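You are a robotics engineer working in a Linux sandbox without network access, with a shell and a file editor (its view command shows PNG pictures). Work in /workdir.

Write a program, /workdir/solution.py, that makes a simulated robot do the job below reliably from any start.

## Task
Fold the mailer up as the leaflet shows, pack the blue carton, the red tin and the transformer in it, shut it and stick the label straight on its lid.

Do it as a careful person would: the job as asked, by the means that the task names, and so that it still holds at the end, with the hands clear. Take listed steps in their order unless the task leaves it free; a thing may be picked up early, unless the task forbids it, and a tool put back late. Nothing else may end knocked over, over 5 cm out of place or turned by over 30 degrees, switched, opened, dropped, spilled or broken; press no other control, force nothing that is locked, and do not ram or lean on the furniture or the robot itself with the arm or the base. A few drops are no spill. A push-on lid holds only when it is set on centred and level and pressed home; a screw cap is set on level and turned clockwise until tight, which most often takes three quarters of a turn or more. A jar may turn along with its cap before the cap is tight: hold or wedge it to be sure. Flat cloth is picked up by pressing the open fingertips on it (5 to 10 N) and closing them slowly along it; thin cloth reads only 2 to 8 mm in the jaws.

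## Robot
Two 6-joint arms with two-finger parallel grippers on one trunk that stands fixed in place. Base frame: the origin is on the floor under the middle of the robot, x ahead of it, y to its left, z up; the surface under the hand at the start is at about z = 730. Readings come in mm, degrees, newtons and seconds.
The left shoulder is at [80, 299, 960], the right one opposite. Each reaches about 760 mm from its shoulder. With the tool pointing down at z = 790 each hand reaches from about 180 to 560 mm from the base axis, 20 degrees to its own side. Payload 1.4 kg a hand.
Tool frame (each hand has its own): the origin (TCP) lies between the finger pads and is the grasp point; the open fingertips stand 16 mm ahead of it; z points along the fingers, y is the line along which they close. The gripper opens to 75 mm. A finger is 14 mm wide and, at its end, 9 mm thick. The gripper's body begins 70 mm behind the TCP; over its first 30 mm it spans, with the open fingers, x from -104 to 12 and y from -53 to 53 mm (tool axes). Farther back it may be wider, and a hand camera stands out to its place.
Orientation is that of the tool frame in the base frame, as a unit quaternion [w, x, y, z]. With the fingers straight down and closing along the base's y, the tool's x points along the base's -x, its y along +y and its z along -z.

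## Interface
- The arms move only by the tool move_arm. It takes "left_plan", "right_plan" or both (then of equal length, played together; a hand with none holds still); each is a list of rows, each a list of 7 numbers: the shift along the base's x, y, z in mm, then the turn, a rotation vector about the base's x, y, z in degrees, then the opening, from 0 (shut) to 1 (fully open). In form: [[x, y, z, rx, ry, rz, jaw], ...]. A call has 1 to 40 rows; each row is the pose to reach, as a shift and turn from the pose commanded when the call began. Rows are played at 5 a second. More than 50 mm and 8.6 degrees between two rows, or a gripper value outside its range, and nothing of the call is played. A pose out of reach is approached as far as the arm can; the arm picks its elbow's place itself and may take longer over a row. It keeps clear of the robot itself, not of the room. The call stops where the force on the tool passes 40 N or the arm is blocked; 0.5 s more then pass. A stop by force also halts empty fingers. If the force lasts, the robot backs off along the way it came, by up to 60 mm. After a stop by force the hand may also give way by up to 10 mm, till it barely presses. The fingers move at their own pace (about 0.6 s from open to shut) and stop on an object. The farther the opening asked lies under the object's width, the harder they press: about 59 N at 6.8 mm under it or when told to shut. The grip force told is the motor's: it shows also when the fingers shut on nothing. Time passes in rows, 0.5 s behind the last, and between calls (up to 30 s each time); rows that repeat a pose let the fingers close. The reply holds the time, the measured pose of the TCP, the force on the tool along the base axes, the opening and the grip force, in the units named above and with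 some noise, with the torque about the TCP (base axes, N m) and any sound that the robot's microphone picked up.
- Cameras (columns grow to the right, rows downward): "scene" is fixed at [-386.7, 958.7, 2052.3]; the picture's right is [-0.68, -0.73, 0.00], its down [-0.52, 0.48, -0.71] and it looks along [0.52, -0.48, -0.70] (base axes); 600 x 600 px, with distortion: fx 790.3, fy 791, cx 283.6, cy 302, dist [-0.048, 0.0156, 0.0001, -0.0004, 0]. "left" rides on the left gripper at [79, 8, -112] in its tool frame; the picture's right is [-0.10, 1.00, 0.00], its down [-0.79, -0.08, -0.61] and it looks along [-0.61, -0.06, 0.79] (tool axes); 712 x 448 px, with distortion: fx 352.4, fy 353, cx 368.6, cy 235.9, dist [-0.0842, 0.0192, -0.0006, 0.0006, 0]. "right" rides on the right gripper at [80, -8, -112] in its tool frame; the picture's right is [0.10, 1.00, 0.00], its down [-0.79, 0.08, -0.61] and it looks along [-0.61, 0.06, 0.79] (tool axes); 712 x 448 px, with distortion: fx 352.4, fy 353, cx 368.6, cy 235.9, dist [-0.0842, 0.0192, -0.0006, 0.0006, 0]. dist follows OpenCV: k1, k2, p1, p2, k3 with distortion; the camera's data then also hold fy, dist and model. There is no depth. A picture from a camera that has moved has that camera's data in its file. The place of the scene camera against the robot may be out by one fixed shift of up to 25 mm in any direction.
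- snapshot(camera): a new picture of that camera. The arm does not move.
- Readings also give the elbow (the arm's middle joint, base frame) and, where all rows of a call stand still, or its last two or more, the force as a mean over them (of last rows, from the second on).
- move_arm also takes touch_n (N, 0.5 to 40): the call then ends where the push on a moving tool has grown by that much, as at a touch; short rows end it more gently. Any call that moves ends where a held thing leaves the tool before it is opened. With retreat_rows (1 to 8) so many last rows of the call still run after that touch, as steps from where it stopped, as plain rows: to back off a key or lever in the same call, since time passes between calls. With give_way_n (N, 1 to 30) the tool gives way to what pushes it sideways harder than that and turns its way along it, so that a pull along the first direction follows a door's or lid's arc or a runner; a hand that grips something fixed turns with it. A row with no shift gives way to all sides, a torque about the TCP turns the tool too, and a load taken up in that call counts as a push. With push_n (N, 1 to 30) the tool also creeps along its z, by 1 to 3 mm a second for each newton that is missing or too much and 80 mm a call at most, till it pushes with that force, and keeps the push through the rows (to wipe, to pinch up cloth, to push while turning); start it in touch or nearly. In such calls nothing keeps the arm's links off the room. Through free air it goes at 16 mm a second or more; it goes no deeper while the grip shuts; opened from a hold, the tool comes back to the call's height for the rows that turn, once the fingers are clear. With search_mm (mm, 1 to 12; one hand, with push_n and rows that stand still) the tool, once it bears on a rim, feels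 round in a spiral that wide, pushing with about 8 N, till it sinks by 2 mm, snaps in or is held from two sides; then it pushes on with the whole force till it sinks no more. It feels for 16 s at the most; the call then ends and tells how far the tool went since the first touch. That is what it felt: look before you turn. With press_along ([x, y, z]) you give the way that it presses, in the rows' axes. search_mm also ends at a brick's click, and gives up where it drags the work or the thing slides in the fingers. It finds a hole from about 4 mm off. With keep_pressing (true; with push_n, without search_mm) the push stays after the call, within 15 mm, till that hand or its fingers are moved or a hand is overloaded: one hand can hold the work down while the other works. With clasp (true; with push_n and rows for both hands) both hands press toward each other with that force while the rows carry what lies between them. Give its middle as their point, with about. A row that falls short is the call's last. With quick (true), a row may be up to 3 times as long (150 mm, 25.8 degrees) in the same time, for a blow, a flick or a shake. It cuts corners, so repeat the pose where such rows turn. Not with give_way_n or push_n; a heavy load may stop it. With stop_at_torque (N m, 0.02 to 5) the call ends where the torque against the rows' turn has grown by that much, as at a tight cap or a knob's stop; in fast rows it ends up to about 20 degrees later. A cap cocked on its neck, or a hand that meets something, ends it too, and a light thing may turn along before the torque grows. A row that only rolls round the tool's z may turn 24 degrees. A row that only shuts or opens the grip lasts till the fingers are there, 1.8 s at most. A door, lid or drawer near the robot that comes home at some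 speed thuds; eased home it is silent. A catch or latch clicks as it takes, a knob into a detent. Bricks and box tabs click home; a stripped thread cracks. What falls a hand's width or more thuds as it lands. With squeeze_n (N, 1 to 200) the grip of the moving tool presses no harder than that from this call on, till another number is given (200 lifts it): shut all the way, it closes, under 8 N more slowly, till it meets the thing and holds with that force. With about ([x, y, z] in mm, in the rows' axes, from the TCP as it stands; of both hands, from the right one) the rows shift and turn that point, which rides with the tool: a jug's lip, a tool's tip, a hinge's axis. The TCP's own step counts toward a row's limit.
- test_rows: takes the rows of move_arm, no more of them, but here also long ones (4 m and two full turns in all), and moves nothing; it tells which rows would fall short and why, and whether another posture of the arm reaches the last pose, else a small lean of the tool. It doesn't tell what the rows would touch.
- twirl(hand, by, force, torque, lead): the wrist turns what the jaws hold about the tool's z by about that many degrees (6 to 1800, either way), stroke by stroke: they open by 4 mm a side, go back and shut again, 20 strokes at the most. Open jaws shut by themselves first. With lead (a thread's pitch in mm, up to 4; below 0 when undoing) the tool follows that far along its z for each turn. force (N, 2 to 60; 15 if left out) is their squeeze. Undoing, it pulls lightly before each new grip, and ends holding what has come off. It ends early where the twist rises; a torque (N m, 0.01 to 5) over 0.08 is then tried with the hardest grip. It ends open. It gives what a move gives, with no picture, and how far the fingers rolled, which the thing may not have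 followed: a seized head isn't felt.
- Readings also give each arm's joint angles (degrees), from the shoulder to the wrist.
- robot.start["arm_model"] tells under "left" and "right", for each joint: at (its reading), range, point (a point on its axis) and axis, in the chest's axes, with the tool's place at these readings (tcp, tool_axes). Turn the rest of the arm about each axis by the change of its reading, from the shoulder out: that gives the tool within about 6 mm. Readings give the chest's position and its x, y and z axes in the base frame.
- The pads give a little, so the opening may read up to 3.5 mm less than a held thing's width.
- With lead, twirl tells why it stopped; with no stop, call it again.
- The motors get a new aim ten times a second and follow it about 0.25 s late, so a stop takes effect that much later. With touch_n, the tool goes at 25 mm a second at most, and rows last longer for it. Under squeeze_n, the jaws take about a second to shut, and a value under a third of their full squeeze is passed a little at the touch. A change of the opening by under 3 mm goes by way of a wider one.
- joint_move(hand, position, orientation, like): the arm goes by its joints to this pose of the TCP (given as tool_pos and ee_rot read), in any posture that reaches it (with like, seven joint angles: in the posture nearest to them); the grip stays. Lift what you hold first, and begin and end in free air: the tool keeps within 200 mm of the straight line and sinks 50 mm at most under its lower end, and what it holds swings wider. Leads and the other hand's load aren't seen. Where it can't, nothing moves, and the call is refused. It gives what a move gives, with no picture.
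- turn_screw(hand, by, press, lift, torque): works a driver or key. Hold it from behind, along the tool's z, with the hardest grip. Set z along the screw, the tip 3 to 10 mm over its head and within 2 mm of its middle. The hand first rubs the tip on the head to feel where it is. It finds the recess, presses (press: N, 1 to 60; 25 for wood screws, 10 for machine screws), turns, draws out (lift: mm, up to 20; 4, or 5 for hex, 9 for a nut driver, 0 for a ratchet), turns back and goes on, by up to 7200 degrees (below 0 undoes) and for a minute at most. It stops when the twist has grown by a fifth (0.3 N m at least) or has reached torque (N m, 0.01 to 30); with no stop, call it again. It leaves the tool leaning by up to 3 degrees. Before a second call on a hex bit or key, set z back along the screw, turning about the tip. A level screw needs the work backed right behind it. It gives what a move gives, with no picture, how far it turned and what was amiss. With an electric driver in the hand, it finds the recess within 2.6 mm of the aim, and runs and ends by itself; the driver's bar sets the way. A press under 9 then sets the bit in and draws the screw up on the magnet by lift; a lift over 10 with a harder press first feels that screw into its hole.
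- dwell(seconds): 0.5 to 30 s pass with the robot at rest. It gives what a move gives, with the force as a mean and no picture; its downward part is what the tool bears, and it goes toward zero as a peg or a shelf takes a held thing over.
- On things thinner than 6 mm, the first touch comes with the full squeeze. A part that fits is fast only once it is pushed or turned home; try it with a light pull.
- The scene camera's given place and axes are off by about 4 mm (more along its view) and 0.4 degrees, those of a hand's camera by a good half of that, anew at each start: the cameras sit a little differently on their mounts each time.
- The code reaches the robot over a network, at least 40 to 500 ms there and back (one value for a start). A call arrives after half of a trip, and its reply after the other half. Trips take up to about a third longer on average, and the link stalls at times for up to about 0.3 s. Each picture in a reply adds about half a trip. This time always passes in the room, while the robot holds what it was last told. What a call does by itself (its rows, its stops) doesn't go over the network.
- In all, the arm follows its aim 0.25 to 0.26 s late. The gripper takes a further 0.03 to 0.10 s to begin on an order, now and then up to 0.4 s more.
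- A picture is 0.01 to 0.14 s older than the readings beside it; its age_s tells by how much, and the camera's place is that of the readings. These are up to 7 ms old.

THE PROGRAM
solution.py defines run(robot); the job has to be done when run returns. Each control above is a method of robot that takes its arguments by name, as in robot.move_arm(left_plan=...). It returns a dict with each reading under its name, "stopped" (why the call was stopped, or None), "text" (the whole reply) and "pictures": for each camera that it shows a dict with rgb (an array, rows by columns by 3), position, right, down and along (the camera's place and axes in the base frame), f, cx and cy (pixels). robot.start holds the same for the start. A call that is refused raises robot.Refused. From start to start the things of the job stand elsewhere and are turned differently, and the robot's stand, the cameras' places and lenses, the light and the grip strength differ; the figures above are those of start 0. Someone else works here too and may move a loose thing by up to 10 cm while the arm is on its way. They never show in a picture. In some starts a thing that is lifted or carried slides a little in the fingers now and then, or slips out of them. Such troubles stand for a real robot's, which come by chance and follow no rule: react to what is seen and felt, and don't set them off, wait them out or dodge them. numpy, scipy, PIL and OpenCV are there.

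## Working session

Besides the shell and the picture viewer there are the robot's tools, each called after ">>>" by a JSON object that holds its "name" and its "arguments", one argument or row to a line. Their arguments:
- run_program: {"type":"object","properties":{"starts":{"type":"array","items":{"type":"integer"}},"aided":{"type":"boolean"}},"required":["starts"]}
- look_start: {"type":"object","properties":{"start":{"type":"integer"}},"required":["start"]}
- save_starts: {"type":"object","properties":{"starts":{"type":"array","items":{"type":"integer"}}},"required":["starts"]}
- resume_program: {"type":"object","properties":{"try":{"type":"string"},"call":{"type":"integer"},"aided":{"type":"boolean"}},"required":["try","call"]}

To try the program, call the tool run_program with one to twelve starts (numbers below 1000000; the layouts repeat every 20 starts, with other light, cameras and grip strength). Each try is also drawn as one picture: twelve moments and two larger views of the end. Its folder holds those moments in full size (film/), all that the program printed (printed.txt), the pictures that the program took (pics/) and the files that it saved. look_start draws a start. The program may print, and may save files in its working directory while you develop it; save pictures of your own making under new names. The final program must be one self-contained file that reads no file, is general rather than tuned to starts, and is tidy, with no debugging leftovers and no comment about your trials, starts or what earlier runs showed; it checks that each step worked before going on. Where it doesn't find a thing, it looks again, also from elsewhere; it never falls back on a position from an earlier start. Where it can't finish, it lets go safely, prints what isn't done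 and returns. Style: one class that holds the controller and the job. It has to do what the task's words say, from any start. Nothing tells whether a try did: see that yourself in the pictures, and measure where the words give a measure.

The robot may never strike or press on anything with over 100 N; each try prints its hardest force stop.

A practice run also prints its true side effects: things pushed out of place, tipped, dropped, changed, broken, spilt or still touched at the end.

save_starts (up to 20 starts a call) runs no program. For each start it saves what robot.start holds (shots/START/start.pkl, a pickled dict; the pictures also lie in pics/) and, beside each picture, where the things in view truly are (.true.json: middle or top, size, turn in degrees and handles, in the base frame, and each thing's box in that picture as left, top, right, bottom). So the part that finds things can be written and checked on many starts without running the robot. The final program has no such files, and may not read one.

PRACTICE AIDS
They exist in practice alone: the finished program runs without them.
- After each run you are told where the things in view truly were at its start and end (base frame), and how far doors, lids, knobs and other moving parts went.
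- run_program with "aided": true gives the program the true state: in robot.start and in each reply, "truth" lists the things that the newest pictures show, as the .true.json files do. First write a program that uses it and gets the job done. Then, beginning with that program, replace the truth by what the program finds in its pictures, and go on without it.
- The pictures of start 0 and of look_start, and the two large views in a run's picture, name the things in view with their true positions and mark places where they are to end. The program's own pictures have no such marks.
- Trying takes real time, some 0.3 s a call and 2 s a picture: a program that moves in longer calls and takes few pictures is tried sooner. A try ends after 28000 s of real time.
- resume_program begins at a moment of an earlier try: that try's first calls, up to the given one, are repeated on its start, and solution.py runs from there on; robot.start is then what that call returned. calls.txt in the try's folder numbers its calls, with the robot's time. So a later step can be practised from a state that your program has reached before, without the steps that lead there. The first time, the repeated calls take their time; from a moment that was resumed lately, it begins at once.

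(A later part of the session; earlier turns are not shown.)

View /workdir/pics/all_scene0.png

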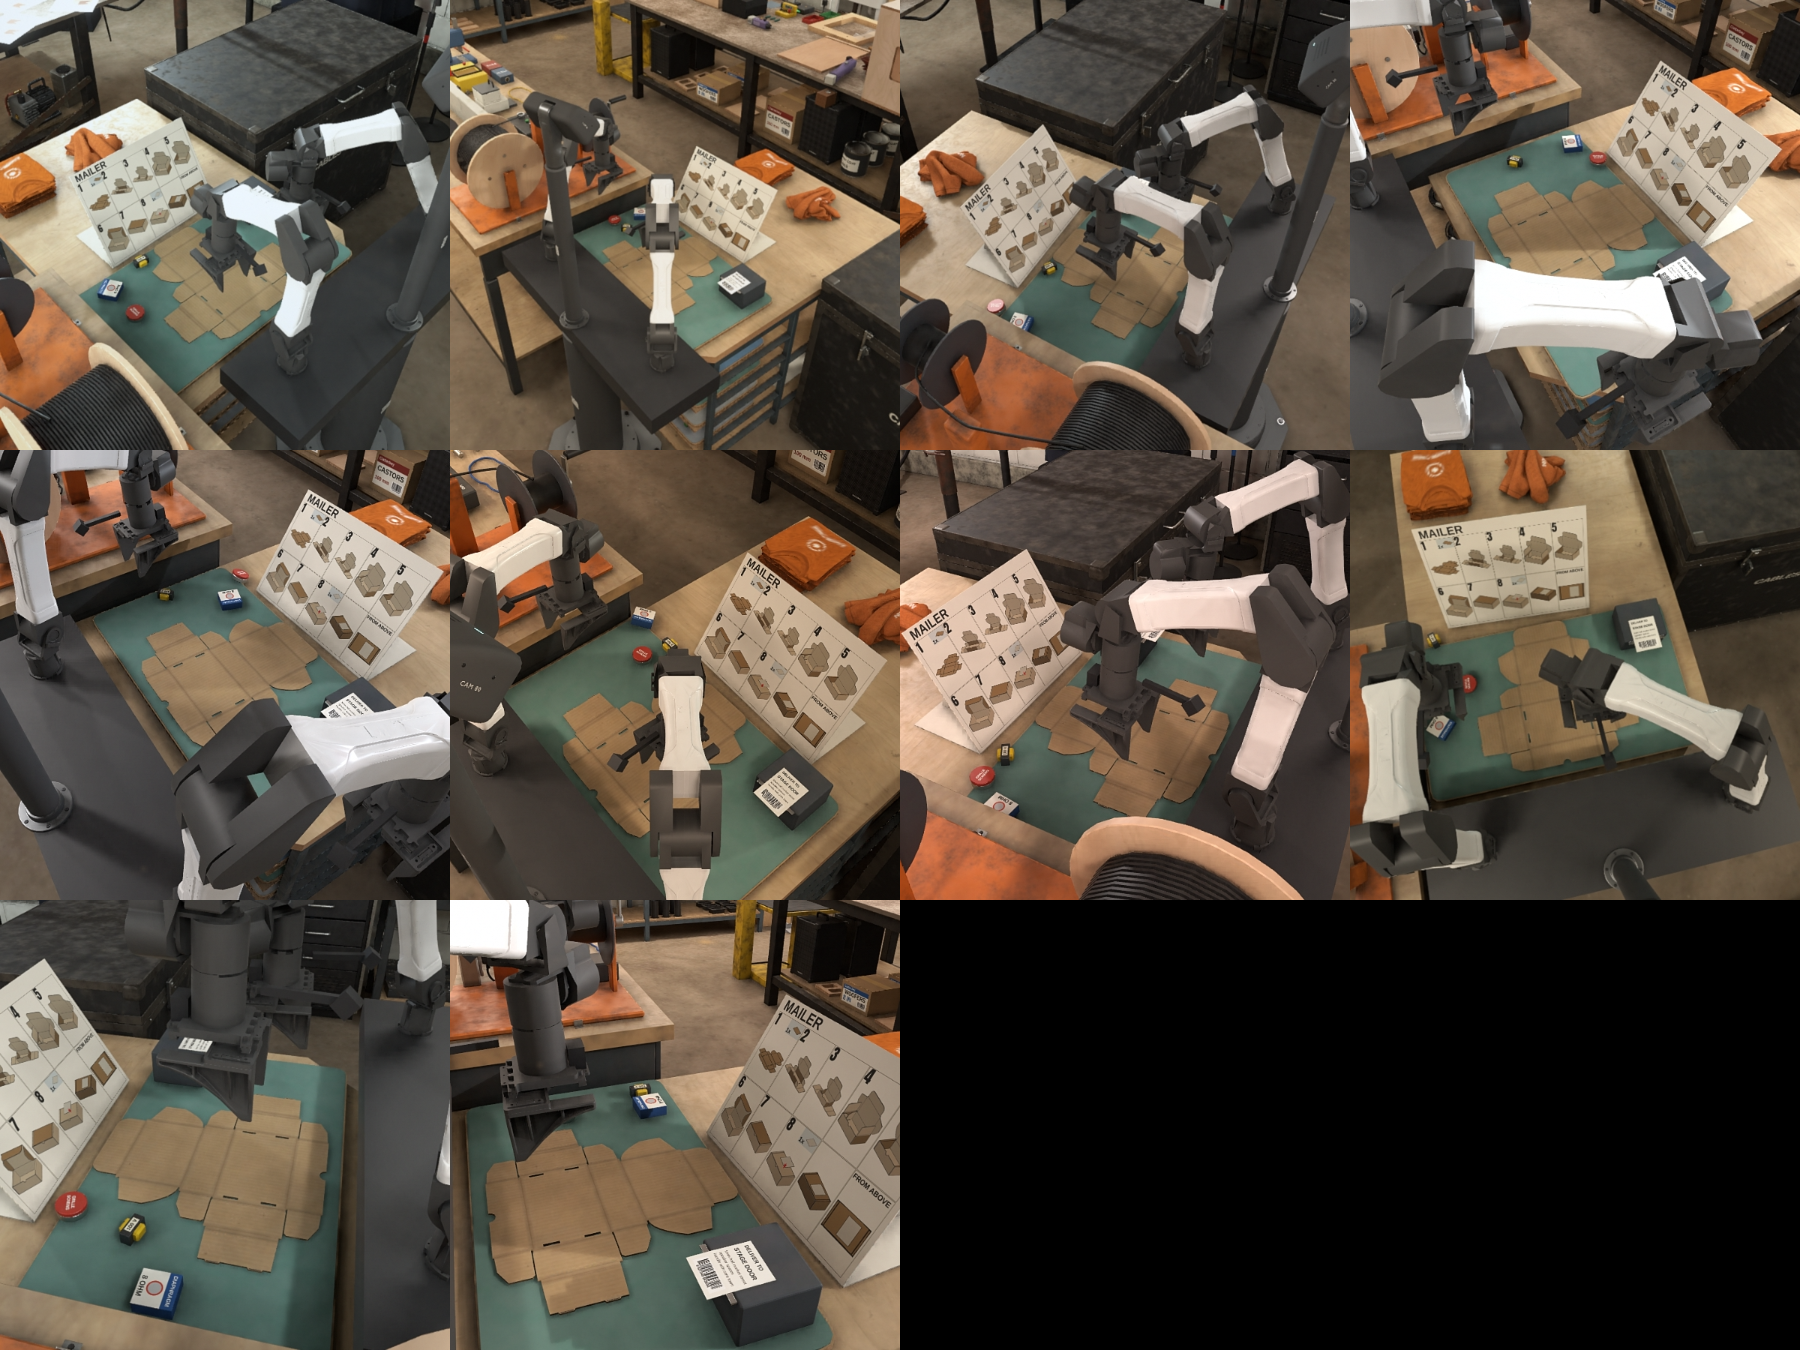

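```bash
cd /workdir; cat > /tmp/a.py <<'E'
import json,pickle,numpy as np,cv2
for s in [4,9,8]:
    im=pickle.load(open(f'shots/{s}/start.pkl','rb'))['pictures']['scene']['rgb']
    cv2.imwrite(f'pics/z{s}.png',cv2.resize(im,None,fx=2.5,fy=2.5,interpolation=cv2.INTER_CUBIC)[...,::-1])
E
python3 /tmp/a.py
```

```text
(no output)
```

View /workdir/pics/z9.png

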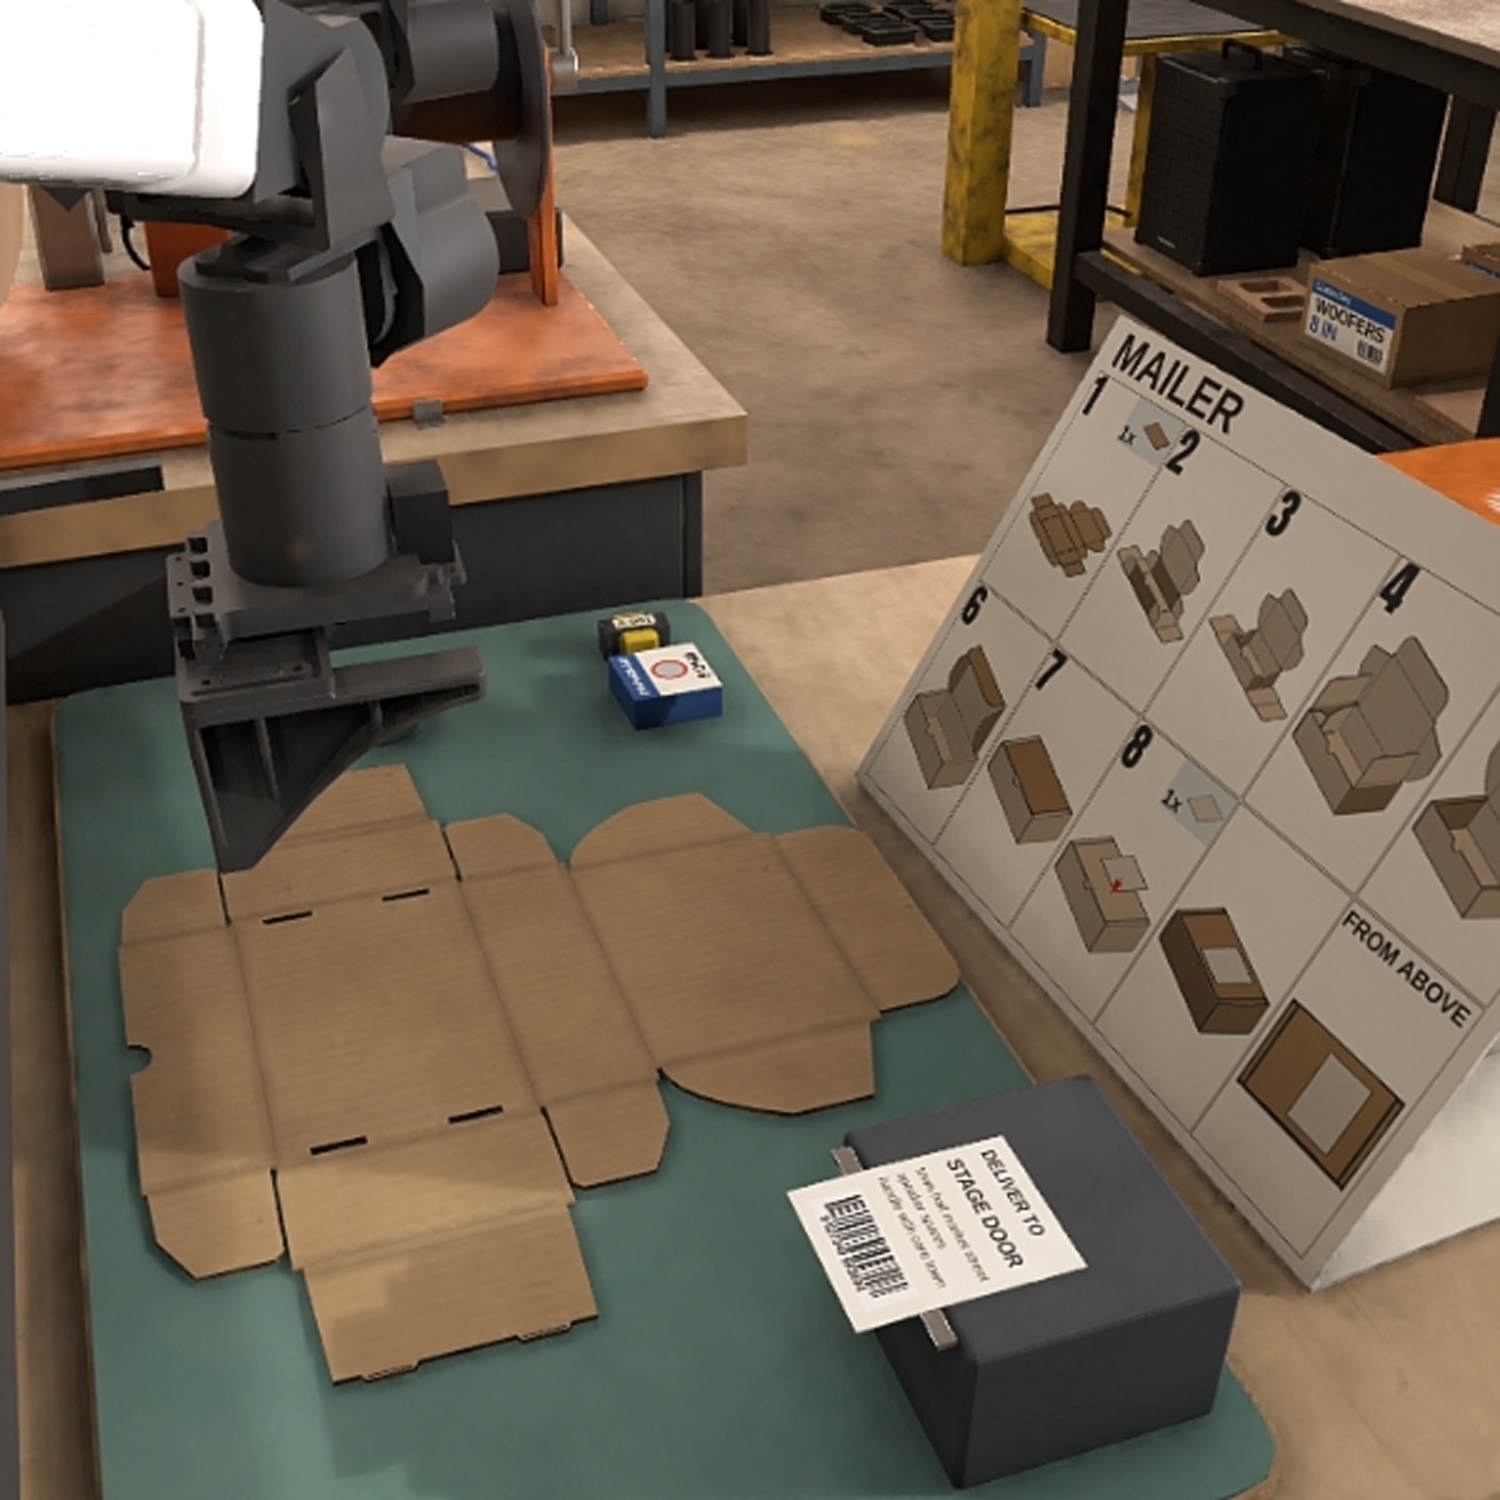

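```bash
mkdir -p /workdir/dev; cd /workdir; cat > dev/base.py <<'E'
import numpy as np, cv2, json, pickle
from scipy.spatial.transform import Rotation as Rot
DOWN=np.array([[-1,0,0],[0,1,0],[0,0,-1.]])
def rv(x=0,y=0,z=0): return Rot.from_rotvec([x,y,z],degrees=True).as_matrix()
def q2m(q): return Rot.from_quat([q[1],q[2],q[3],q[0]]).as_matrix()
class B:
    def __init__(s,robot):
        s.r=robot; s.last=robot.start; s.n=0
        s.cmd={h:[np.array(s.last[h+'_tool_pos'],float),q2m(s.last[h+'_ee_rot']),s.last[h+'_width']/75] for h in('left','right')}
        for h in s.cmd: s.cmd[h][2]=min(1,max(0,s.cmd[h][2]))
    def pose(s,h): return np.array(s.last[h+'_tool_pos'],float),q2m(s.last[h+'_ee_rot'])
    def go(s,left=None,right=None,step=40,astep=8,hold=0,**kw):
        tg={h:t for h,t in(('left',left),('right',right)) if t is not None}
        n=1
        for h,t in tg.items():
            p0,R0,j0=s.cmd[h]
            t=list(t)+[None]*(3-len(t))
            t=[np.array(t[0],float) if t[0] is not None else p0,t[1] if t[1] is not None else R0,t[2] if t[2] is not None else j0]
            tg[h]=t
            n=max(n,int(np.ceil(np.linalg.norm(t[0]-p0)/step)),int(np.ceil(np.linalg.norm(Rot.from_matrix(t[1]@R0.T).as_rotvec(degrees=True))/astep)))
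        plans={}
        for h,t in tg.items():
            p0,R0,j0=s.cmd[h]
            w=Rot.from_matrix(t[1]@R0.T).as_rotvec(degrees=True)
            rows=[[*((t[0]-p0)*k/n),*(w*k/n),t[2]] for k in range(1,n+1)]
            rows+=[rows[-1]]*hold
            plans[h+'_plan']=[[float(v) for v in r] for r in rows]
            s.cmd[h]=t
        s.last=s.r.move_arm(**plans,**kw)
        return s.last
    def snap(s,c):
        r=s.r.snapshot(camera=c); return r
E
cat dev/base.py > solution.py; cat >> solution.py <<'E'
def run(robot):
    b=B(robot)
    print([x for x in dir(robot) if not x.startswith('_')])
    print(robot.start['truth'])
    r=b.go(left=([330,380,1000],DOWN),right=([400,60,980],rv(y=-25)@DOWN))
    print(r['text']); print(r.keys(), r['pictures'].keys())
    r=b.snap('right'); print(r['text']); print(r.keys(), r['pictures'].keys())
    r=b.go(right=([480,150,900],rv(y=-25)@DOWN)); print(r['text'])
    b.snap('right')
    r=b.go(right=([480,-10,900],rv(y=-25)@DOWN)); print(r['text'])
    b.snap('right')
    r=b.go(right=([370,-210,880],DOWN)); print(r['text'])
    b.snap('right')
    r=b.go(left=([330,60,960],rv(y=30)@DOWN)); print(r['text'])
    b.snap('left');b.snap('scene')
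    print(b.snap('left')['truth'])
E
```

```text
(no output)
```

>>> {"name": "run_program", "arguments": {
  "starts": [9],
  "aided": true
}}

```text
start 9: the program ran to its end; ended at 9 s after 12 calls; force stops 0; side effects: none; picture: runs/003_start9/film.png
truly, at the start (base frame, mm): mailer middle [324.0, 65.0, 742.0], turned -90.0 degrees; blue carton middle [545.0, 303.0, 752.0], turned 91.0 degrees; mailer inside top [328.0, 65.0, 744.0], turned -90.0 degrees; red tin middle [370.0, 329.0, 751.0], turned -144.0 degrees; transformer middle [545.0, 369.0, 752.0], turned 177.0 degrees; label middle [492.0, -210.0, 816.0], turned -90.0 degrees; mailer right front ear middle [237.0, -51.0, 742.0], turned to -0.0 degrees (shut 90.0, open 0.0); mailer right outer wall middle [324.0, -58.0, 742.0], turned to 0.0 degrees (shut 90.0, open 0.0); mailer right wall top middle [324.0, -90.0, 742.0], turned to -0.0 degrees (shut 90.0, open 0.0); mailer right inner wall middle [324.0, -122.0, 742.0], turned to -0.0 degrees (shut 90.0, open 0.0); mailer left inner wall middle [324.0, 252.0, 742.0], turned to -0.0 degrees (shut 90.0, open 0.0); mailer front wall middle [236.0, 65.0, 742.0], turned to 0.0 degrees (shut 90.0, open 0.0); mailer left wall top middle [324.0, 220.0, 742.0], turned to -0.0 degrees (shut 90.0, open 0.0); mailer right back ear middle [411.0, -51.0, 742.0], turned to 0.0 degrees (shut 90.0, open 0.0); mailer left outer wall middle [324.0, 187.0, 742.0], turned to 0.0 degrees (shut 90.0, open 0.0); packing board middle [394.0, 65.0, 735.0], turned -90.0 degrees
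truly, at the end (base frame, mm): mailer middle [324.0, 65.0, 742.0], turned -90.0 degrees; blue carton middle [545.0, 303.0, 752.0], turned 91.0 degrees; mailer inside top [328.0, 65.0, 744.0], turned -90.0 degrees; red tin middle [370.0, 329.0, 751.0], turned -144.0 degrees; label middle [492.0, -210.0, 816.0], turned -90.0 degrees; mailer left inner wall middle [324.0, 252.0, 742.0], turned to -0.0 degrees (shut 90.0, open 0.0); mailer left wall top middle [324.0, 220.0, 742.0], turned to -0.0 degrees (shut 90.0, open 0.0); mailer left outer wall middle [324.0, 187.0, 742.0], turned to 0.0 degrees (shut 90.0, open 0.0); mailer left back ear middle [411.0, 181.0, 742.0], turned to 0.0 degrees (shut 90.0, open 0.0); mailer right inner wall middle [324.0, -122.0, 742.0], turned to -0.0 degrees (shut 90.0, open 0.0); mailer left front ear middle [237.0, 181.0, 742.0], turned to -0.0 degrees (shut 90.0, open 0.0); mailer right wall top middle [324.0, -90.0, 742.0], turned to -0.0 degrees (shut 90.0, open 0.0); label feeder middle [530.0, -210.0, 778.0], turned -90.0 degrees; mailer left lid wing middle [500.0, 168.0, 742.0], turned to 0.0 degrees (shut 90.0, open 0.0); mailer right outer wall middle [324.0, -58.0, 742.0], turned to 0.0 degrees (shut 90.0, open 0.0); mailer back wall middle [412.0, 65.0, 742.0], turned to -0.0 degrees (shut 90.0, open 0.0)
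truly, parts that move: mailer right front ear turns from 90 (shut) to 0 (open) degrees: -0 at the start, -0 to -0 on the way, -0 at the end; mailer right outer wall turns from 90 (shut) to 0 (open) degrees: 0 at the start, 0 to 0 on the way, 0 at the end; mailer right wall top turns from 90 (shut) to 0 (open) degrees: -0 at the start, -0 to -0 on the way, -0 at the end; mailer right inner wall turns from 90 (shut) to 0 (open) degrees: -0 at the start, -0 to -0 on the way, -0 at the end; mailer left inner wall turns from 90 (shut) to 0 (open) degrees: -0 at the start, -0 to -0 on the way, -0 at the end; mailer front wall turns from 90 (shut) to 0 (open) degrees: 0 at the start, 0 to 0 on the way, 0 at the end; mailer left wall top turns from 90 (shut) to 0 (open) degrees: -0 at the start, -0 to -0 on the way, -0 at the end; mailer right back ear turns from 90 (shut) to 0 (open) degrees: 0 at the start, 0 to 0 on the way, 0 at the end
'mailer inside', 'top': [328.0, 65.0, 744.0], 'size': [142.0, 91.0], 'yaw': -90.0}, {'name': 'red tin', 'centre': [370.0, 329.0, 751.0], 'size': [50.0, 50.0, 20.0], 'yaw': -144.0, 'tilt': 0, 'foot_top_z': [741.0, 761.0]}, {'name': 'label', 'centre': [492.0, -210.0, 816.0], 'size': [70.0, 90.0, 0.0], 'yaw': -90.0, 'tilt': 0, 'foot_top_z': [815.0, 817.0]}, {'name': 'mailer left inner wall', 'centre': [324.0, 252.0, 742.0], 'handles': [[324.0, 272.0, 742.0]], 'moves': 'turns', 'axis': [1.0, 0.0, 0.0], 'pivot': [324.0, 223.0, 742.0], 'now': -0.0, 'shut_open': [90.0, 0.0]}, {'name': 'mailer left wall top', 'centre': [324.0, 220.0, 742.0], 'moves': 'turns', 'axis': [1.0, 0.0, 0.0], 'pivot': [324.0, 216.0, 742.0], 'now': -0.0, 'shut_open': [90.0, 0.0]}, {'name': 'mailer left outer wall', 'centre': [324.0, 187.0, 742.0], 'moves': 'turns', 'axis': [1.0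, 0.0, 0.0], 'pivot': [324.0, 158.0, 742.0], 'now': 0.0, 'shut_open': [90.0, 0.0]}, {'name': 'mailer left back ear', 'centre': [411.0, 181.0, 742.0], 'handles': [[407.0, 202.0, 742.0]], 'moves': 'turns', 'axis': [1.0, 0.0, 0.0], 'pivot': [413.0, 155.0, 742.0], 'now': 0.0, 'shut_open': [90.0, 0.0]}, {'name': 'mailer right inner wall', 'centre': [324.0, -122.0, 742.0], 'handles': [[324.0, -143.0, 742.0]], 'moves': 'turns', 'axis': [-1.0, 0.0, 0.0], 'pivot': [324.0, -93.0, 742.0], 'now': -0.0, 'shut_open': [90.0, 0.0]}, {'name': 'mailer left front ear', 'centre': [237.0, 181.0, 742.0], 'handles': [[241.0, 202.0, 742.0]], 'moves': 'turns', 'axis': [1.0, 0.0, 0.0], 'pivot': [235.0, 155.0, 742.0], 'now': -0.0, 'shut_open': [90.0, 0.0]}, {'name': 'mailer right wall top', 'centre': [324.0, -90.0, 742.0], 'moves': 'turns', 'axis': [-1.0, 0.0, 0.0], 'pivot': [324.0, -86.0, 742.0], 'now': -0.0, 'shut_open': [90.0, 0.0]}, {'name': 'label feeder', 'centre': [530.0, -210.0, 778.0], 'size': [120.0, 118.0, 75.0], 'yaw': -90.0, 'tilt': 0, 'foot_top_z': [741.0, 816.0]}, {'name': 'mailer left lid wing', 'centre': [500.0, 168.0, 742.0], 'handles': [[512.0, 188.0, 742.0]], 'moves': 'turns', 'axis': [1.0, 0.0, 0.0], 'pivot': [497.0, 147.0, 742.0], 'now': 0.0, 'shut_open': [90.0, 0.0]}, {'name': 'mailer right outer wall', 'centre': [324.0, -58.0, 742.0], 'moves': 'turns', 'axis': [-1.0, 0.0, 0.0], 'pivot': [324.0, -28.0, 742.0], 'now': 0.0, 'shut_open': [90.0, 0.0]}, {'name': 'mailer back wall', 'centre': [412.0, 65.0, 742.0], 'moves': 'turns', 'axis': [0.0, -1.0, 0.0], 'pivot': [383.0, 65.0, 742.0], 'now': -0.0, 'shut_open': [90.0, 0.0]}]
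```

```bash
cd /workdir/runs/003_start9; ls -R . | head -70; cat calls.txt; grep -v "^\[{" printed.txt | cut -c1-300 | head -90
```

```text
.:
calls.txt
film
film.png
pics
printed.txt
solution.py

./film:
00_0s.png
01_0s.png
02_6s.png
03_6s.png
04_6s.png
05_6s.png
06_8s.png
07_8s.png
08_8s.png
09_8s.png
10_9s.png
11_9s.png

./pics:
000_left.json
000_left.png
000_right.json
000_right.png
000_scene.json
000_scene.png
002_right.json
002_right.png
004_right.json
004_right.png
006_right.json
006_right.png
009_right.json
009_right.png
011_left.json
011_left.png
012_scene.json
012_scene.png
013_left.json
013_left.png
1 1.7 s move_arm
2 1.8 s snapshot
3 2.7 s move_arm
4 2.9 s snapshot
5 4.4 s move_arm
6 4.5 s snapshot
7 6.4 s move_arm
8 6.5 s snapshot
9 8.0 s move_arm
10 8.1 s snapshot
11 8.3 s snapshot
12 8.5 s snapshot
['Refused', 'start']
clock: 1.7
left_tool_pos: [330.0, 380.0, 998.2]
left_ee_rot: [0.001, -0.002, 1.0, 0.0]
left_wrist_force: [-0.9, -0.6, -2.1]
left_moment: [0.02, 0.0, -0.01]
left_width: 75.3
left_grasp_force: 0.0
left_joint angles: [-14.4, 11.4, 0.0, 87.8, 80.7, 90.0, -14.2]
left_elbow: [126.7, 318.0, 1218.2]
right_tool_pos: [400.3, 58.9, 981.0]
right_ee_rot: [0.215, 0.0, 0.977, 0.003]
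right_wrist_force: [-3.4, -5.6, -1.2]
right_moment: [0.05, -0.02, 0.0]
right_width: 74.5
right_grasp_force: 0.1
right_joint angles: [49.0, 47.0, 0.0, 38.1, 77.8, 108.2, 46.3]
right_elbow: [201.7, -141.4, 1138.5]
left joints allow a turn about the tool's z of: [100.0, -140.0]
right joints allow a turn about the tool's z of: [70.0, -170.0]
chest position: [0.2, 0.0, 960.0]
chest axes: [[1.0, 0.0, 0.0], [0.0, 1.0, 0.0], [0.0, 0.0, 1.0]]
dict_keys(['stopped', 'text', 'clock', 'left_tool_pos', 'left_ee_rot', 'left_wrist_force', 'left_moment', 'left_width', 'left_grasp_force', 'left_joint angles', 'left_elbow', 'right_tool_pos', 'right_ee_rot', 'right_wrist_force', 'right_moment', 'right_width', 'right_grasp_force', 'right_joint angle
taken
dict_keys(['stopped', 'text', 'taken', 'truth', 'pictures']) dict_keys(['right'])
clock: 2.7
left_tool_pos: [330.2, 379.9, 998.7]
left_ee_rot: [0.001, -0.002, 1.0, 0.0]
left_wrist_force: [0.3, -1.1, -1.6]
left_moment: [0.0, 0.0, 0.02]
left_width: 75.3
left_grasp_force: 0.0
left_joint angles: [-14.3, 11.4, 0.0, 87.7, 80.8, 90.0, -14.2]
left_elbow: [126.7, 318.0, 1218.2]
right_tool_pos: [415.1, 75.9, 966.3]
right_ee_rot: [0.216, 0.001, 0.976, 0.005]
right_wrist_force: [-1.8, -1.3, -0.6]
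right_moment: [0.01, -0.02, -0.02]
right_width: 74.5
right_grasp_force: 0.0
right_joint angles: [49.0, 59.5, 0.0, 17.8, 85.3, 108.2, 46.3]
right_elbow: [219.5, -113.4, 1092.9]
right hand out of reach, approached as far as the arm can: row 1 (row 1: joint 4 at its end (1 is at the shoulder); short by 9.0 mm and 0.0 degrees)
right joints allow a turn about the tool's z of: [70.0, 0.0]
chest position: [0.2, 0.0, 960.0]
chest axes: [[1.0, 0.0, 0.0], [0.0, 1.0, 0.0], [0.0, 0.0, 1.0]]
clock: 4.4
left_tool_pos: [330.4, 380.2, 998.8]
left_ee_rot: [0.002, -0.002, 1.0, 0.0]
left_wrist_force: [-0.2, -0.7, -0.7]
left_moment: [0.03, -0.03, 0.02]
left_width: 75.3
left_grasp_force: 0.0
left_joint angles: [-14.4, 11.4, 0.0, 87.7, 80.8, 90.0, -14.2]
left_elbow: [126.7, 318.0, 1218.2]
right_tool_pos: [415.7, -85.5, 964.1]
right_ee_rot: [0.216, 0.001, 0.976, -0.002]
right_wrist_force: [3.1, 3.0, 0.5]
right_moment: [-0.01, 0.04, -0.04]
right_width: 74.5
right_grasp_force: 0.0
right_joint angles: [33.5, 20.3, 0.0, 84.6, 54.1, 103.6, 31.0]
right_elbow: [150.4, -237.8, 1209.1]
right joints allow a turn about the tool's z of: [80.0, -150.0]
chest position: [0.2, 0.0, 960.0]
chest axes: [[1.0, 0.0, 0.0], [0.0, 1.0, 0.0], [0.0, 0.0, 1.0]]
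clock: 6.4
left_tool_pos: [330.4, 380.2, 998.9]
left_ee_rot: [0.002, -0.002, 1.0, 0.0]
left_wrist_force: [0.4, 0.0, -1.3]
left_moment: [-0.01, 0.0, 0.04]
left_width: 75.3
left_grasp_force: 0.1
left_joint angles: [-14.4, 11.4, 0.0, 87.6, 80.8, 90.0, -14.2]
left_elbow: [126.7, 318.0, 1218.2]
right_tool_pos: [306.7, -282.9, 942.7]
right_ee_rot: [0.002, 0.004, 1.0, -0.002]
right_wrist_force: [2.3, 0.1, 0.6]
right_moment: [-0.04, -0.01, 0.0]
right_width: 74.5
right_grasp_force: 0.0
right_joint angles: [3.4, 4.6, 0.0, 108.3, 66.9, 90.2, 3.9]
right_elbow: [102.4, -296.8, 1220.8]
right joints allow a turn about the tool's z of: [120.0, -130.0]
chest position: [0.2, 0.0, 960.0]
chest axes: [[1.0, 0.0, 0.0], [0.0, 1.0, 0.0], [0.0, 0.0, 1.0]]
clock: 8.0
left_tool_pos: [329.8, 250.6, 979.0]
left_ee_rot: [-0.103, 0.001, 0.995, 0.002]
left_wrist_force: [-3.1, 0.5, -0.9]
```

```bash
cd /workdir; cat > dev/mont.py <<'E'
import sys,cv2,numpy as np
# usage: mont.py out cols scale files...
out,cols,sc=sys.argv[1],int(sys.argv[2]),float(sys.argv[3])
ims=[]
for f in sys.argv[4:]:
    im=cv2.imread(f); im=cv2.resize(im,None,fx=sc,fy=sc,interpolation=cv2.INTER_CUBIC if sc>1 else cv2.INTER_AREA)
    cv2.putText(im,f.split('/')[-1][:-4],(3,14),0,0.5,(0,255,255),1); ims.append(im)
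H=max(i.shape[0] for i in ims);W=max(i.shape[1] for i in ims)
rows=(len(ims)+cols-1)//cols
g=np.zeros((rows*H,cols*W,3),np.uint8)
for k,i in enumerate(ims): g[k//cols*H:k//cols*H+i.shape[0],k%cols*W:k%cols*W+i.shape[1]]=i
cv2.imwrite(out,g)
E
R=runs/003_start9/pics; python3 dev/mont.py pics/m.png 2 1.2 $R/004_right.png $R/006_right.png $R/009_right.png $R/011_left.png
```

```text
(no output)
```

View /workdir/pics/m.png

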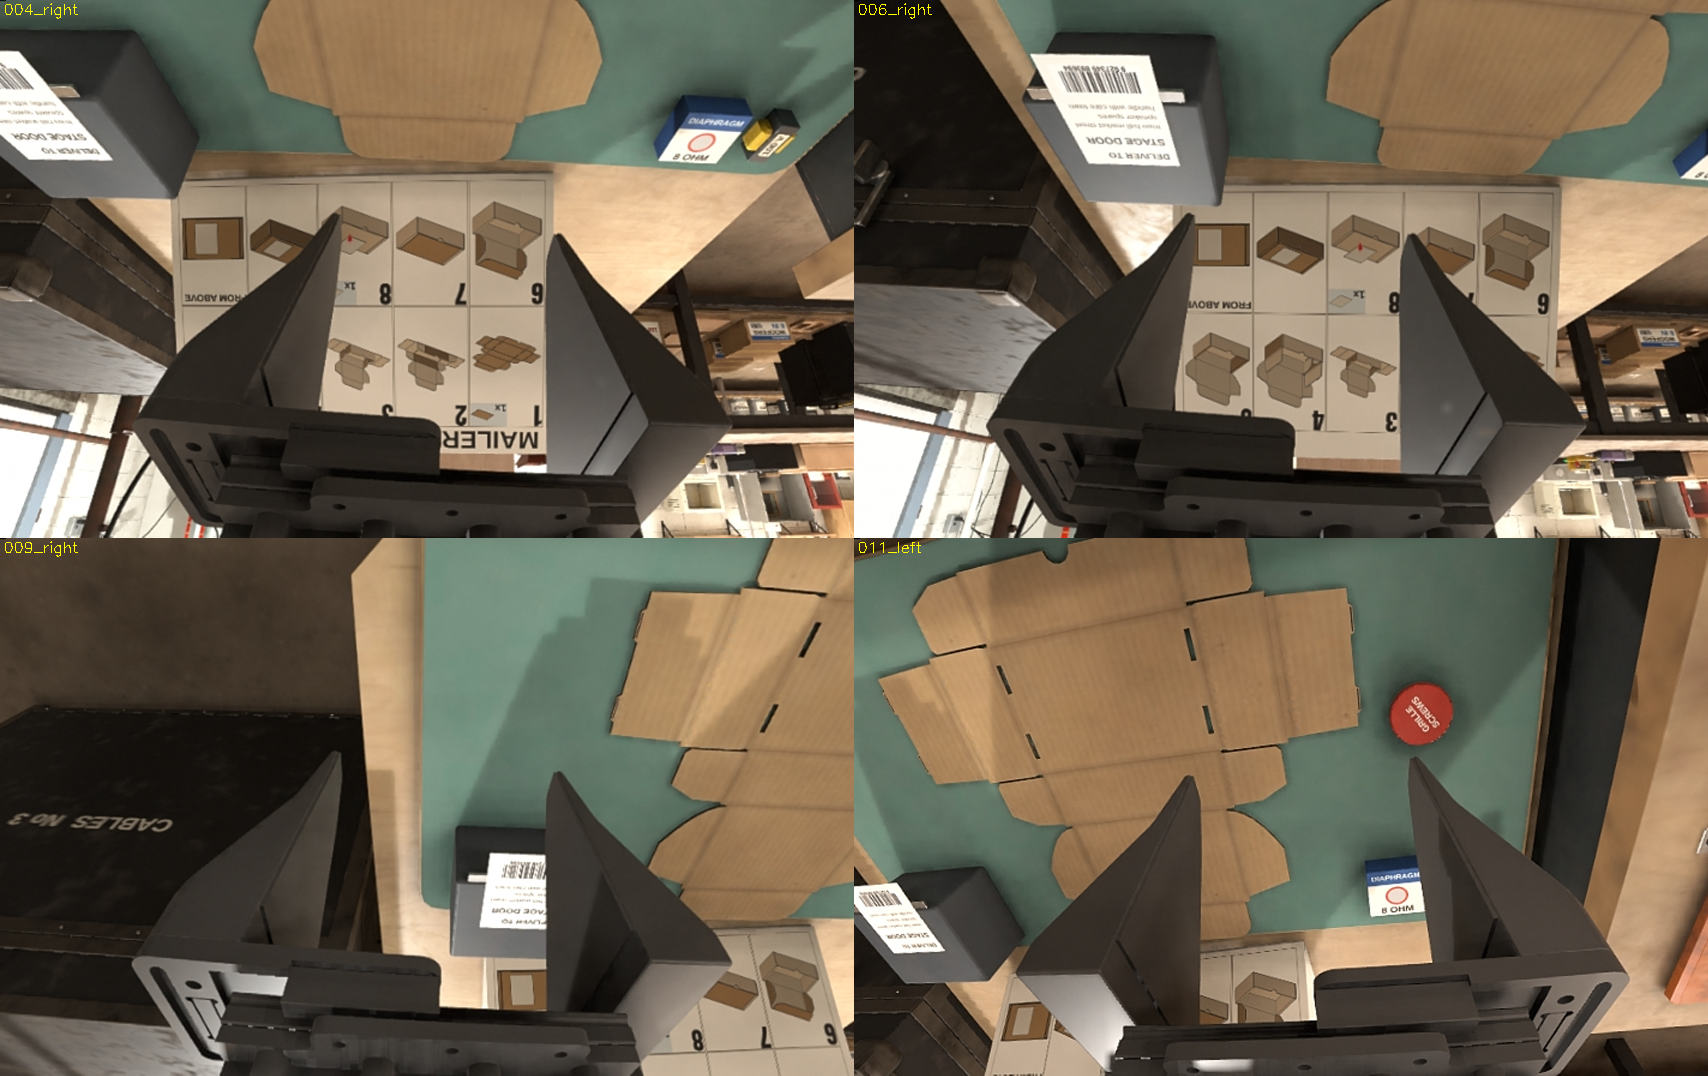

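```bash
cd /workdir; cat > dev/kin.py <<'E'
import numpy as np,pickle
from scipy.spatial.transform import Rotation as Rot
IDX=[0,1,3,4,5,6]
def rodr(a,t):
    K=np.array([[0,-a[2],a[1]],[a[2],0,-a[0]],[-a[1],a[0],0]])
    return np.eye(3)+np.sin(t)*K+(1-np.cos(t))*K@K
class Arm:
    def __init__(s,start,h):
        m=start['arm_model'][h]
        s.at=np.radians(np.array(m['at'])[IDX]); s.rng=np.radians(np.array(m['range'])[IDX])
        s.pt=np.array(m['point'])[IDX]+np.array([0,0,960.]); s.ax=np.array(m['axis'])[IDX]; s.ax/=np.linalg.norm(s.ax,axis=1)[:,None]
        s.tcp=np.array(m['tcp'])+np.array([0,0,960.]); s.R=Rot.from_matrix(np.array(m['tool_axes']).T).as_matrix()
    def fk(s,q,full=False):
        R=np.eye(3);t=np.zeros(3);P=[];A=[]
        for i in range(6):
            p=R@s.pt[i]+t;a=R@s.ax[i];P.append(p);A.append(a)
            Q=rodr(a,q[i]-s.at[i]);R=Q@R;t=Q@(t-p)+p
        p=R@s.tcp+t
        if full: return p,R@s.R,np.array(P),np.array(A)
        return p,R@s.R
    def jac(s,q):
        p,R,P,A=s.fk(q,True)
        return np.vstack([np.cross(A,p-P).T,A.T])
    def ik(s,p,R,q0=None,it=60):
        q=(s.at if q0 is None else q0).copy()
        for _ in range(it):
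            pp,RR,P,A=s.fk(q,True)
            e=np.r_[p-pp,200*Rot.from_matrix(R@RR.T).as_rotvec()]
            if np.linalg.norm(e)<0.05: break
            J=np.vstack([np.cross(A,pp-P).T,200*A.T])
            dq=np.linalg.solve(J.T@J+25*np.eye(6),J.T@e)
            dq*=min(1,0.3/np.abs(dq).max())
            q=np.clip(q+dq,s.rng[:,0],s.rng[:,1])
        return q,np.linalg.norm(e)
E
cat > /tmp/a.py <<'E'
import sys;sys.path.insert(0,'dev')
from kin import *;from base import *
st=pickle.load(open('shots/9/start.pkl','rb'))
A={h:Arm(st,h) for h in('left','right')}
print(A['right'].fk(np.radians([49.0, 47.0, 38.1, 77.8, 108.2, 46.3])))
print(A['right'].fk(np.radians([49.0, 59.5, 17.8, 85.3, 108.2, 46.3]))[0])
print(A['left'].fk(np.radians([-14.4, 11.4, 87.8, 80.7, 90.0, -14.2]))[0])
print(A['left'].fk(np.radians([0, 0, 90, 0, 90.0, 0]),True))
for tilt in [0,-20,-45,-70,20]:
  for h in ['right']:
    print(h,'tilt',tilt,'z=760')
    for x in range(700,150,-50):
        print(x,' '.join('%s'%('#' if A[h].ik(np.array([x,y,760.]),rv(y=tilt)@DOWN)[1]<1 else '.') for y in range(300,-400,-50)))
E
python3 /tmp/a.py
cat > /tmp/b.py <<'E'
import cv2,numpy as np,pickle
for s in [3,4,5,7,13,16,19,10]:
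    im=pickle.load(open(f'shots/{s}/start.pkl','rb'))['pictures']['scene']['rgb']
E
```

```text
(array([400.57845395,  58.67270587, 980.59963756]), array([[-9.07982311e-01, -3.57069410e-04,  4.19008347e-01],
       [ 2.35076680e-03,  9.99979558e-01,  5.94622231e-03],
       [-4.19001905e-01,  6.38405559e-03, -9.07962911e-01]]))
[415.32550007  75.63608263 966.45830793]
[329.83330822 380.4096156  998.41467875]
(array([ 565.31551352,  299.98722804, 1239.93015707]), array([[-1.39262978e-04, -4.87737208e-05,  9.99999989e-01],
       [-2.87864614e-05,  9.99999998e-01,  4.87697123e-05],
       [-9.99999990e-01, -2.87796693e-05, -1.39264382e-04]]), array([[  60.        ,  300.        ,  919.1       ],
       [  80.04105754,  299.92245742,  960.        ],
       [  79.98134461,  299.9489069 , 1223.94439895],
       [ 325.00697025,  299.98834459, 1283.93924226],
       [ 398.95877103,  300.04262707, 1323.43643474],
       [ 434.30812042,  300.06223608, 1283.92285337]]), array([[ 0.00000000e+00,  0.00000000e+00, -1.00000000e+00],
       [ 9.26684420e-06,  1.00000000e+00,  0.00000000e+00],
       [ 9.26684420e-06,  1.00000000e+00,  2.52499639e-18],
       [ 9.26684420e-06,  1.00000000e+00, -3.28473853e-18],
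       [ 1.78211905e-04, -1.65146196e-09,  9.99999984e-01],
       [-9.99999987e-01, -4.37695371e-05,  1.53063625e-04]]))
right tilt 0 z=760
700 . . . . . . . . . . . . . .
650 . . . . . . . . . . . . . .
600 . . . . . . . . . . . . . .
550 . . . . . . . . . . . . # .
500 . . . . . . . . # # # # # #
450 . . . . . . # # # # # # # #
400 . . . . . # # # # # # # # #
350 . . . . # # # # # # # # # #
300 . . . # # # # # # # # # # #
250 . . . # # # # # # # # # # #
200 . . # # # # # # # # # # # #
right tilt -20 z=760
700 . . . . . . . . . . . . . .
650 . . . . . . . . . . . . . .
600 . . . . . . . . . # # # # #
550 . . . . . . . # # # # # # #
500 . . . . . # # # # # # # # #
450 . . . . # # # # # # # # # #
400 . . . . # # # # # # # # # #
350 . . . # # # # # # # # # # #
300 . . . # # # # # # # # # # #
250 . . # # # # # # # # # # # #
200 . . # # # # # # # # # # # #
right tilt -45 z=760
700 . . . . . . . . . # # # # #
650 . . . . . . . # # # # # # #
600 . . . . . # # # # # # # # #
550 . . . . # # # # # # # # # #
500 . . . # # # # # # # # # # #
450 . . . # # # # # # # # # # #
400 . . # # # # # # # # # # # #
350 . . # # # # # # # # # # # #
300 . . # # # # # # # # # # . #
250 . . # # # # # # # # . . . .
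200 . . # # # # # # # # . . . .
right tilt -70 z=760
700 . . . . . . # # # # # # # #
650 . . . . . # # # # # # # # #
600 . . . . # # # # # # # # # #
550 . . . # # # # # # # # # # #
500 . . # # # # # # # # # # # #
450 . . # # # # # # # # # . . .
400 . # # # # # # # # # . . . .
350 . # # # # # # # # . . . . .
300 . # # # # # # # # . . . . .
250 . # # # # # # # # # . . . .
200 . . # # # # # # # # # . . .
right tilt 20 z=760
700 . . . . . . . . . . . . . .
650 . . . . . . . . . . . . . .
600 . . . . . . . . . . . . . .
550 . . . . . . . . . . . . . .
500 . . . . . . . . . . . . . .
450 . . . . . . . . . . # # # #
400 . . . . . . . # # # # # # #
350 . . . . . . # # # # # # # #
300 . . . . . # # # # # # # # #
250 . . . . # # # # # # # # # #
200 . . . # # # # # # # # # # #
```

```bash
cd /workdir; cat dev/base.py > solution.py; cat >> solution.py <<'E'
def run(robot):
    b=B(robot)
    r=b.go(left=([330,380,1000],DOWN))
    for y in (-60,0):
      for z,t in ((850,-15),(900,-35)):
        r=b.go(right=([520,y,z],rv(y=t)@DOWN)); print(r['text'].split('\n')[8:10],r['stopped'])
        b.snap('right')
    b.go(right=([330,-200,950],DOWN))
    for y in (200,130,60):
      for z,t in ((850,-15),(920,-35)):
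        r=b.go(left=([540,y,z],rv(y=t)@DOWN)); print(r['text'].split('\n')[1:3],r['stopped'])
        b.snap('left')
    b.snap('scene')
E
```

```text
(no output)
```

>>> {"name": "run_program", "arguments": {
  "starts": [9],
  "aided": true
}}

```text
start 9: the program ran to its end; ended at 20 s after 23 calls; force stops 0; side effects: none; picture: runs/004_start9/film.png
truly, at the start (base frame, mm): mailer middle [324.0, 65.0, 742.0], turned -90.0 degrees; blue carton middle [545.0, 303.0, 752.0], turned 91.0 degrees; mailer inside top [328.0, 65.0, 744.0], turned -90.0 degrees; red tin middle [370.0, 329.0, 751.0], turned -144.0 degrees; transformer middle [545.0, 369.0, 752.0], turned 177.0 degrees; label middle [492.0, -210.0, 816.0], turned -90.0 degrees; mailer right front ear middle [237.0, -51.0, 742.0], turned to -0.0 degrees (shut 90.0, open 0.0); mailer right outer wall middle [324.0, -58.0, 742.0], turned to 0.0 degrees (shut 90.0, open 0.0); mailer right wall top middle [324.0, -90.0, 742.0], turned to -0.0 degrees (shut 90.0, open 0.0); mailer right inner wall middle [324.0, -122.0, 742.0], turned to -0.0 degrees (shut 90.0, open 0.0); mailer left inner wall middle [324.0, 252.0, 742.0], turned to -0.0 degrees (shut 90.0, open 0.0); mailer front wall middle [236.0, 65.0, 742.0], turned to 0.0 degrees (shut 90.0, open 0.0); mailer left wall top middle [324.0, 220.0, 742.0], turned to -0.0 degrees (shut 90.0, open 0.0); mailer right back ear middle [411.0, -51.0, 742.0], turned to 0.0 degrees (shut 90.0, open 0.0); mailer left outer wall middle [324.0, 187.0, 742.0], turned to 0.0 degrees (shut 90.0, open 0.0); packing board middle [394.0, 65.0, 735.0], turned -90.0 degrees
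truly, at the end (base frame, mm): mailer middle [324.0, 65.0, 742.0], turned -90.0 degrees; blue carton middle [545.0, 303.0, 752.0], turned 91.0 degrees; mailer inside top [328.0, 65.0, 744.0], turned -90.0 degrees; red tin middle [370.0, 329.0, 751.0], turned -144.0 degrees; label middle [492.0, -210.0, 816.0], turned -90.0 degrees; mailer lid middle [498.0, 65.0, 742.0], turned to -0.0 degrees (shut 90.0, open 0.0); mailer tuck flap middle [581.0, 65.0, 742.0], turned to -0.0 degrees (shut 90.0, open 0.0); mailer right lid wing middle [500.0, -39.0, 742.0], turned to 0.0 degrees (shut 90.0, open 0.0); mailer left lid wing middle [500.0, 168.0, 742.0], turned to 0.0 degrees (shut 90.0, open 0.0); mailer back wall middle [412.0, 65.0, 742.0], turned to -0.0 degrees (shut 90.0, open 0.0); packing board middle [394.0, 65.0, 735.0], turned -90.0 degrees; mailer right inner wall middle [324.0, -122.0, 742.0], turned to -0.0 degrees (shut 90.0, open 0.0); mailer leaflet middle [741.0, -6.0, 863.0], turned -85.0 degrees; mailer right back ear middle [411.0, -51.0, 742.0], turned to 0.0 degrees (shut 90.0, open 0.0); mailer left back ear middle [411.0, 181.0, 742.0], turned to 0.0 degrees (shut 90.0, open 0.0); mailer right wall top middle [324.0, -90.0, 742.0], turned to -0.0 degrees (shut 90.0, open 0.0)
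truly, parts that move: mailer right front ear turns from 90 (shut) to 0 (open) degrees: -0 at the start, -0 to -0 on the way, -0 at the end; mailer right outer wall turns from 90 (shut) to 0 (open) degrees: 0 at the start, 0 to 0 on the way, 0 at the end; mailer right wall top turns from 90 (shut) to 0 (open) degrees: -0 at the start, -0 to -0 on the way, -0 at the end; mailer right inner wall turns from 90 (shut) to 0 (open) degrees: -0 at the start, -0 to -0 on the way, -0 at the end; mailer left inner wall turns from 90 (shut) to 0 (open) degrees: -0 at the start, -0 to -0 on the way, -0 at the end; mailer front wall turns from 90 (shut) to 0 (open) degrees: 0 at the start, 0 to 0 on the way, 0 at the end; mailer left wall top turns from 90 (shut) to 0 (open) degrees: -0 at the start, -0 to -0 on the way, -0 at the end; mailer right back ear turns from 90 (shut) to 0 (open) degrees: 0 at the start, 0 to 0 on the way, 0 at the end
['left_elbow: [127.7, 318.0, 1218.2]', 'right_tool_pos: [521.1, -60.3, 852.1]'] None
['left_elbow: [127.7, 318.0, 1218.2]', 'right_tool_pos: [519.0, -60.7, 899.4]'] None
['left_elbow: [127.7, 318.0, 1218.2]', 'right_tool_pos: [521.0, -9.7, 859.6]'] None
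['left_elbow: [127.7, 318.0, 1218.2]', 'right_tool_pos: [519.2, -9.0, 906.1]'] None
['left_tool_pos: [538.4, 198.4, 850.4]', 'left_ee_rot: [0.128, 0.004, 0.992, 0.0]'] None
['left_tool_pos: [539.6, 198.9, 917.4]', 'left_ee_rot: [0.297, -0.002, 0.955, -0.002]'] None
['left_tool_pos: [540.5, 128.9, 850.5]', 'left_ee_rot: [0.134, 0.004, 0.991, 0.002]'] None
['left_tool_pos: [540.5, 127.5, 918.6]', 'left_ee_rot: [0.297, 0.0, 0.955, -0.003]'] None
['left_tool_pos: [537.6, 63.1, 849.4]', 'left_ee_rot: [0.125, 0.0, 0.992, 0.003]'] None
['left_tool_pos: [541.6, 59.6, 923.3]', 'left_ee_rot: [0.305, -0.002, 0.952, -0.009]'] None
```

```bash
cd /workdir; R=runs/004_start9/pics; ls $R/*.png; python3 - <<'E'
import cv2,glob,numpy as np
fs=sorted(glob.glob('runs/004_start9/pics/0*_[lr]*.png'))[2:]
ims=[cv2.rotate(cv2.imread(f),cv2.ROTATE_180)[20:330,130:590] for f in fs]
print(fs)
ims=[cv2.resize(ims[i],None,fx=2,fy=2,interpolation=cv2.INTER_CUBIC) for i in (1,3,5,7)]
cv2.imwrite('pics/m.png',np.vstack([np.hstack(ims[:2]),np.hstack(ims[2:])]))
E
```

```text
runs/004_start9/pics/000_left.png
runs/004_start9/pics/000_right.png
runs/004_start9/pics/000_scene.png
runs/004_start9/pics/003_right.png
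runs/004_start9/pics/005_right.png
runs/004_start9/pics/008_right.png
runs/004_start9/pics/010_right.png
runs/004_start9/pics/014_left.png
runs/004_start9/pics/016_left.png
runs/004_start9/pics/018_left.png
runs/004_start9/pics/020_left.png
runs/004_start9/pics/023_left.png
runs/004_start9/pics/025_left.png
runs/004_start9/pics/026_scene.png
['runs/004_start9/pics/003_right.png', 'runs/004_start9/pics/005_right.png', 'runs/004_start9/pics/008_right.png', 'runs/004_start9/pics/010_right.png', 'runs/004_start9/pics/014_left.png', 'runs/004_start9/pics/016_left.png', 'runs/004_start9/pics/018_left.png', 'runs/004_start9/pics/020_left.png', 'runs/004_start9/pics/023_left.png', 'runs/004_start9/pics/025_left.png']
```

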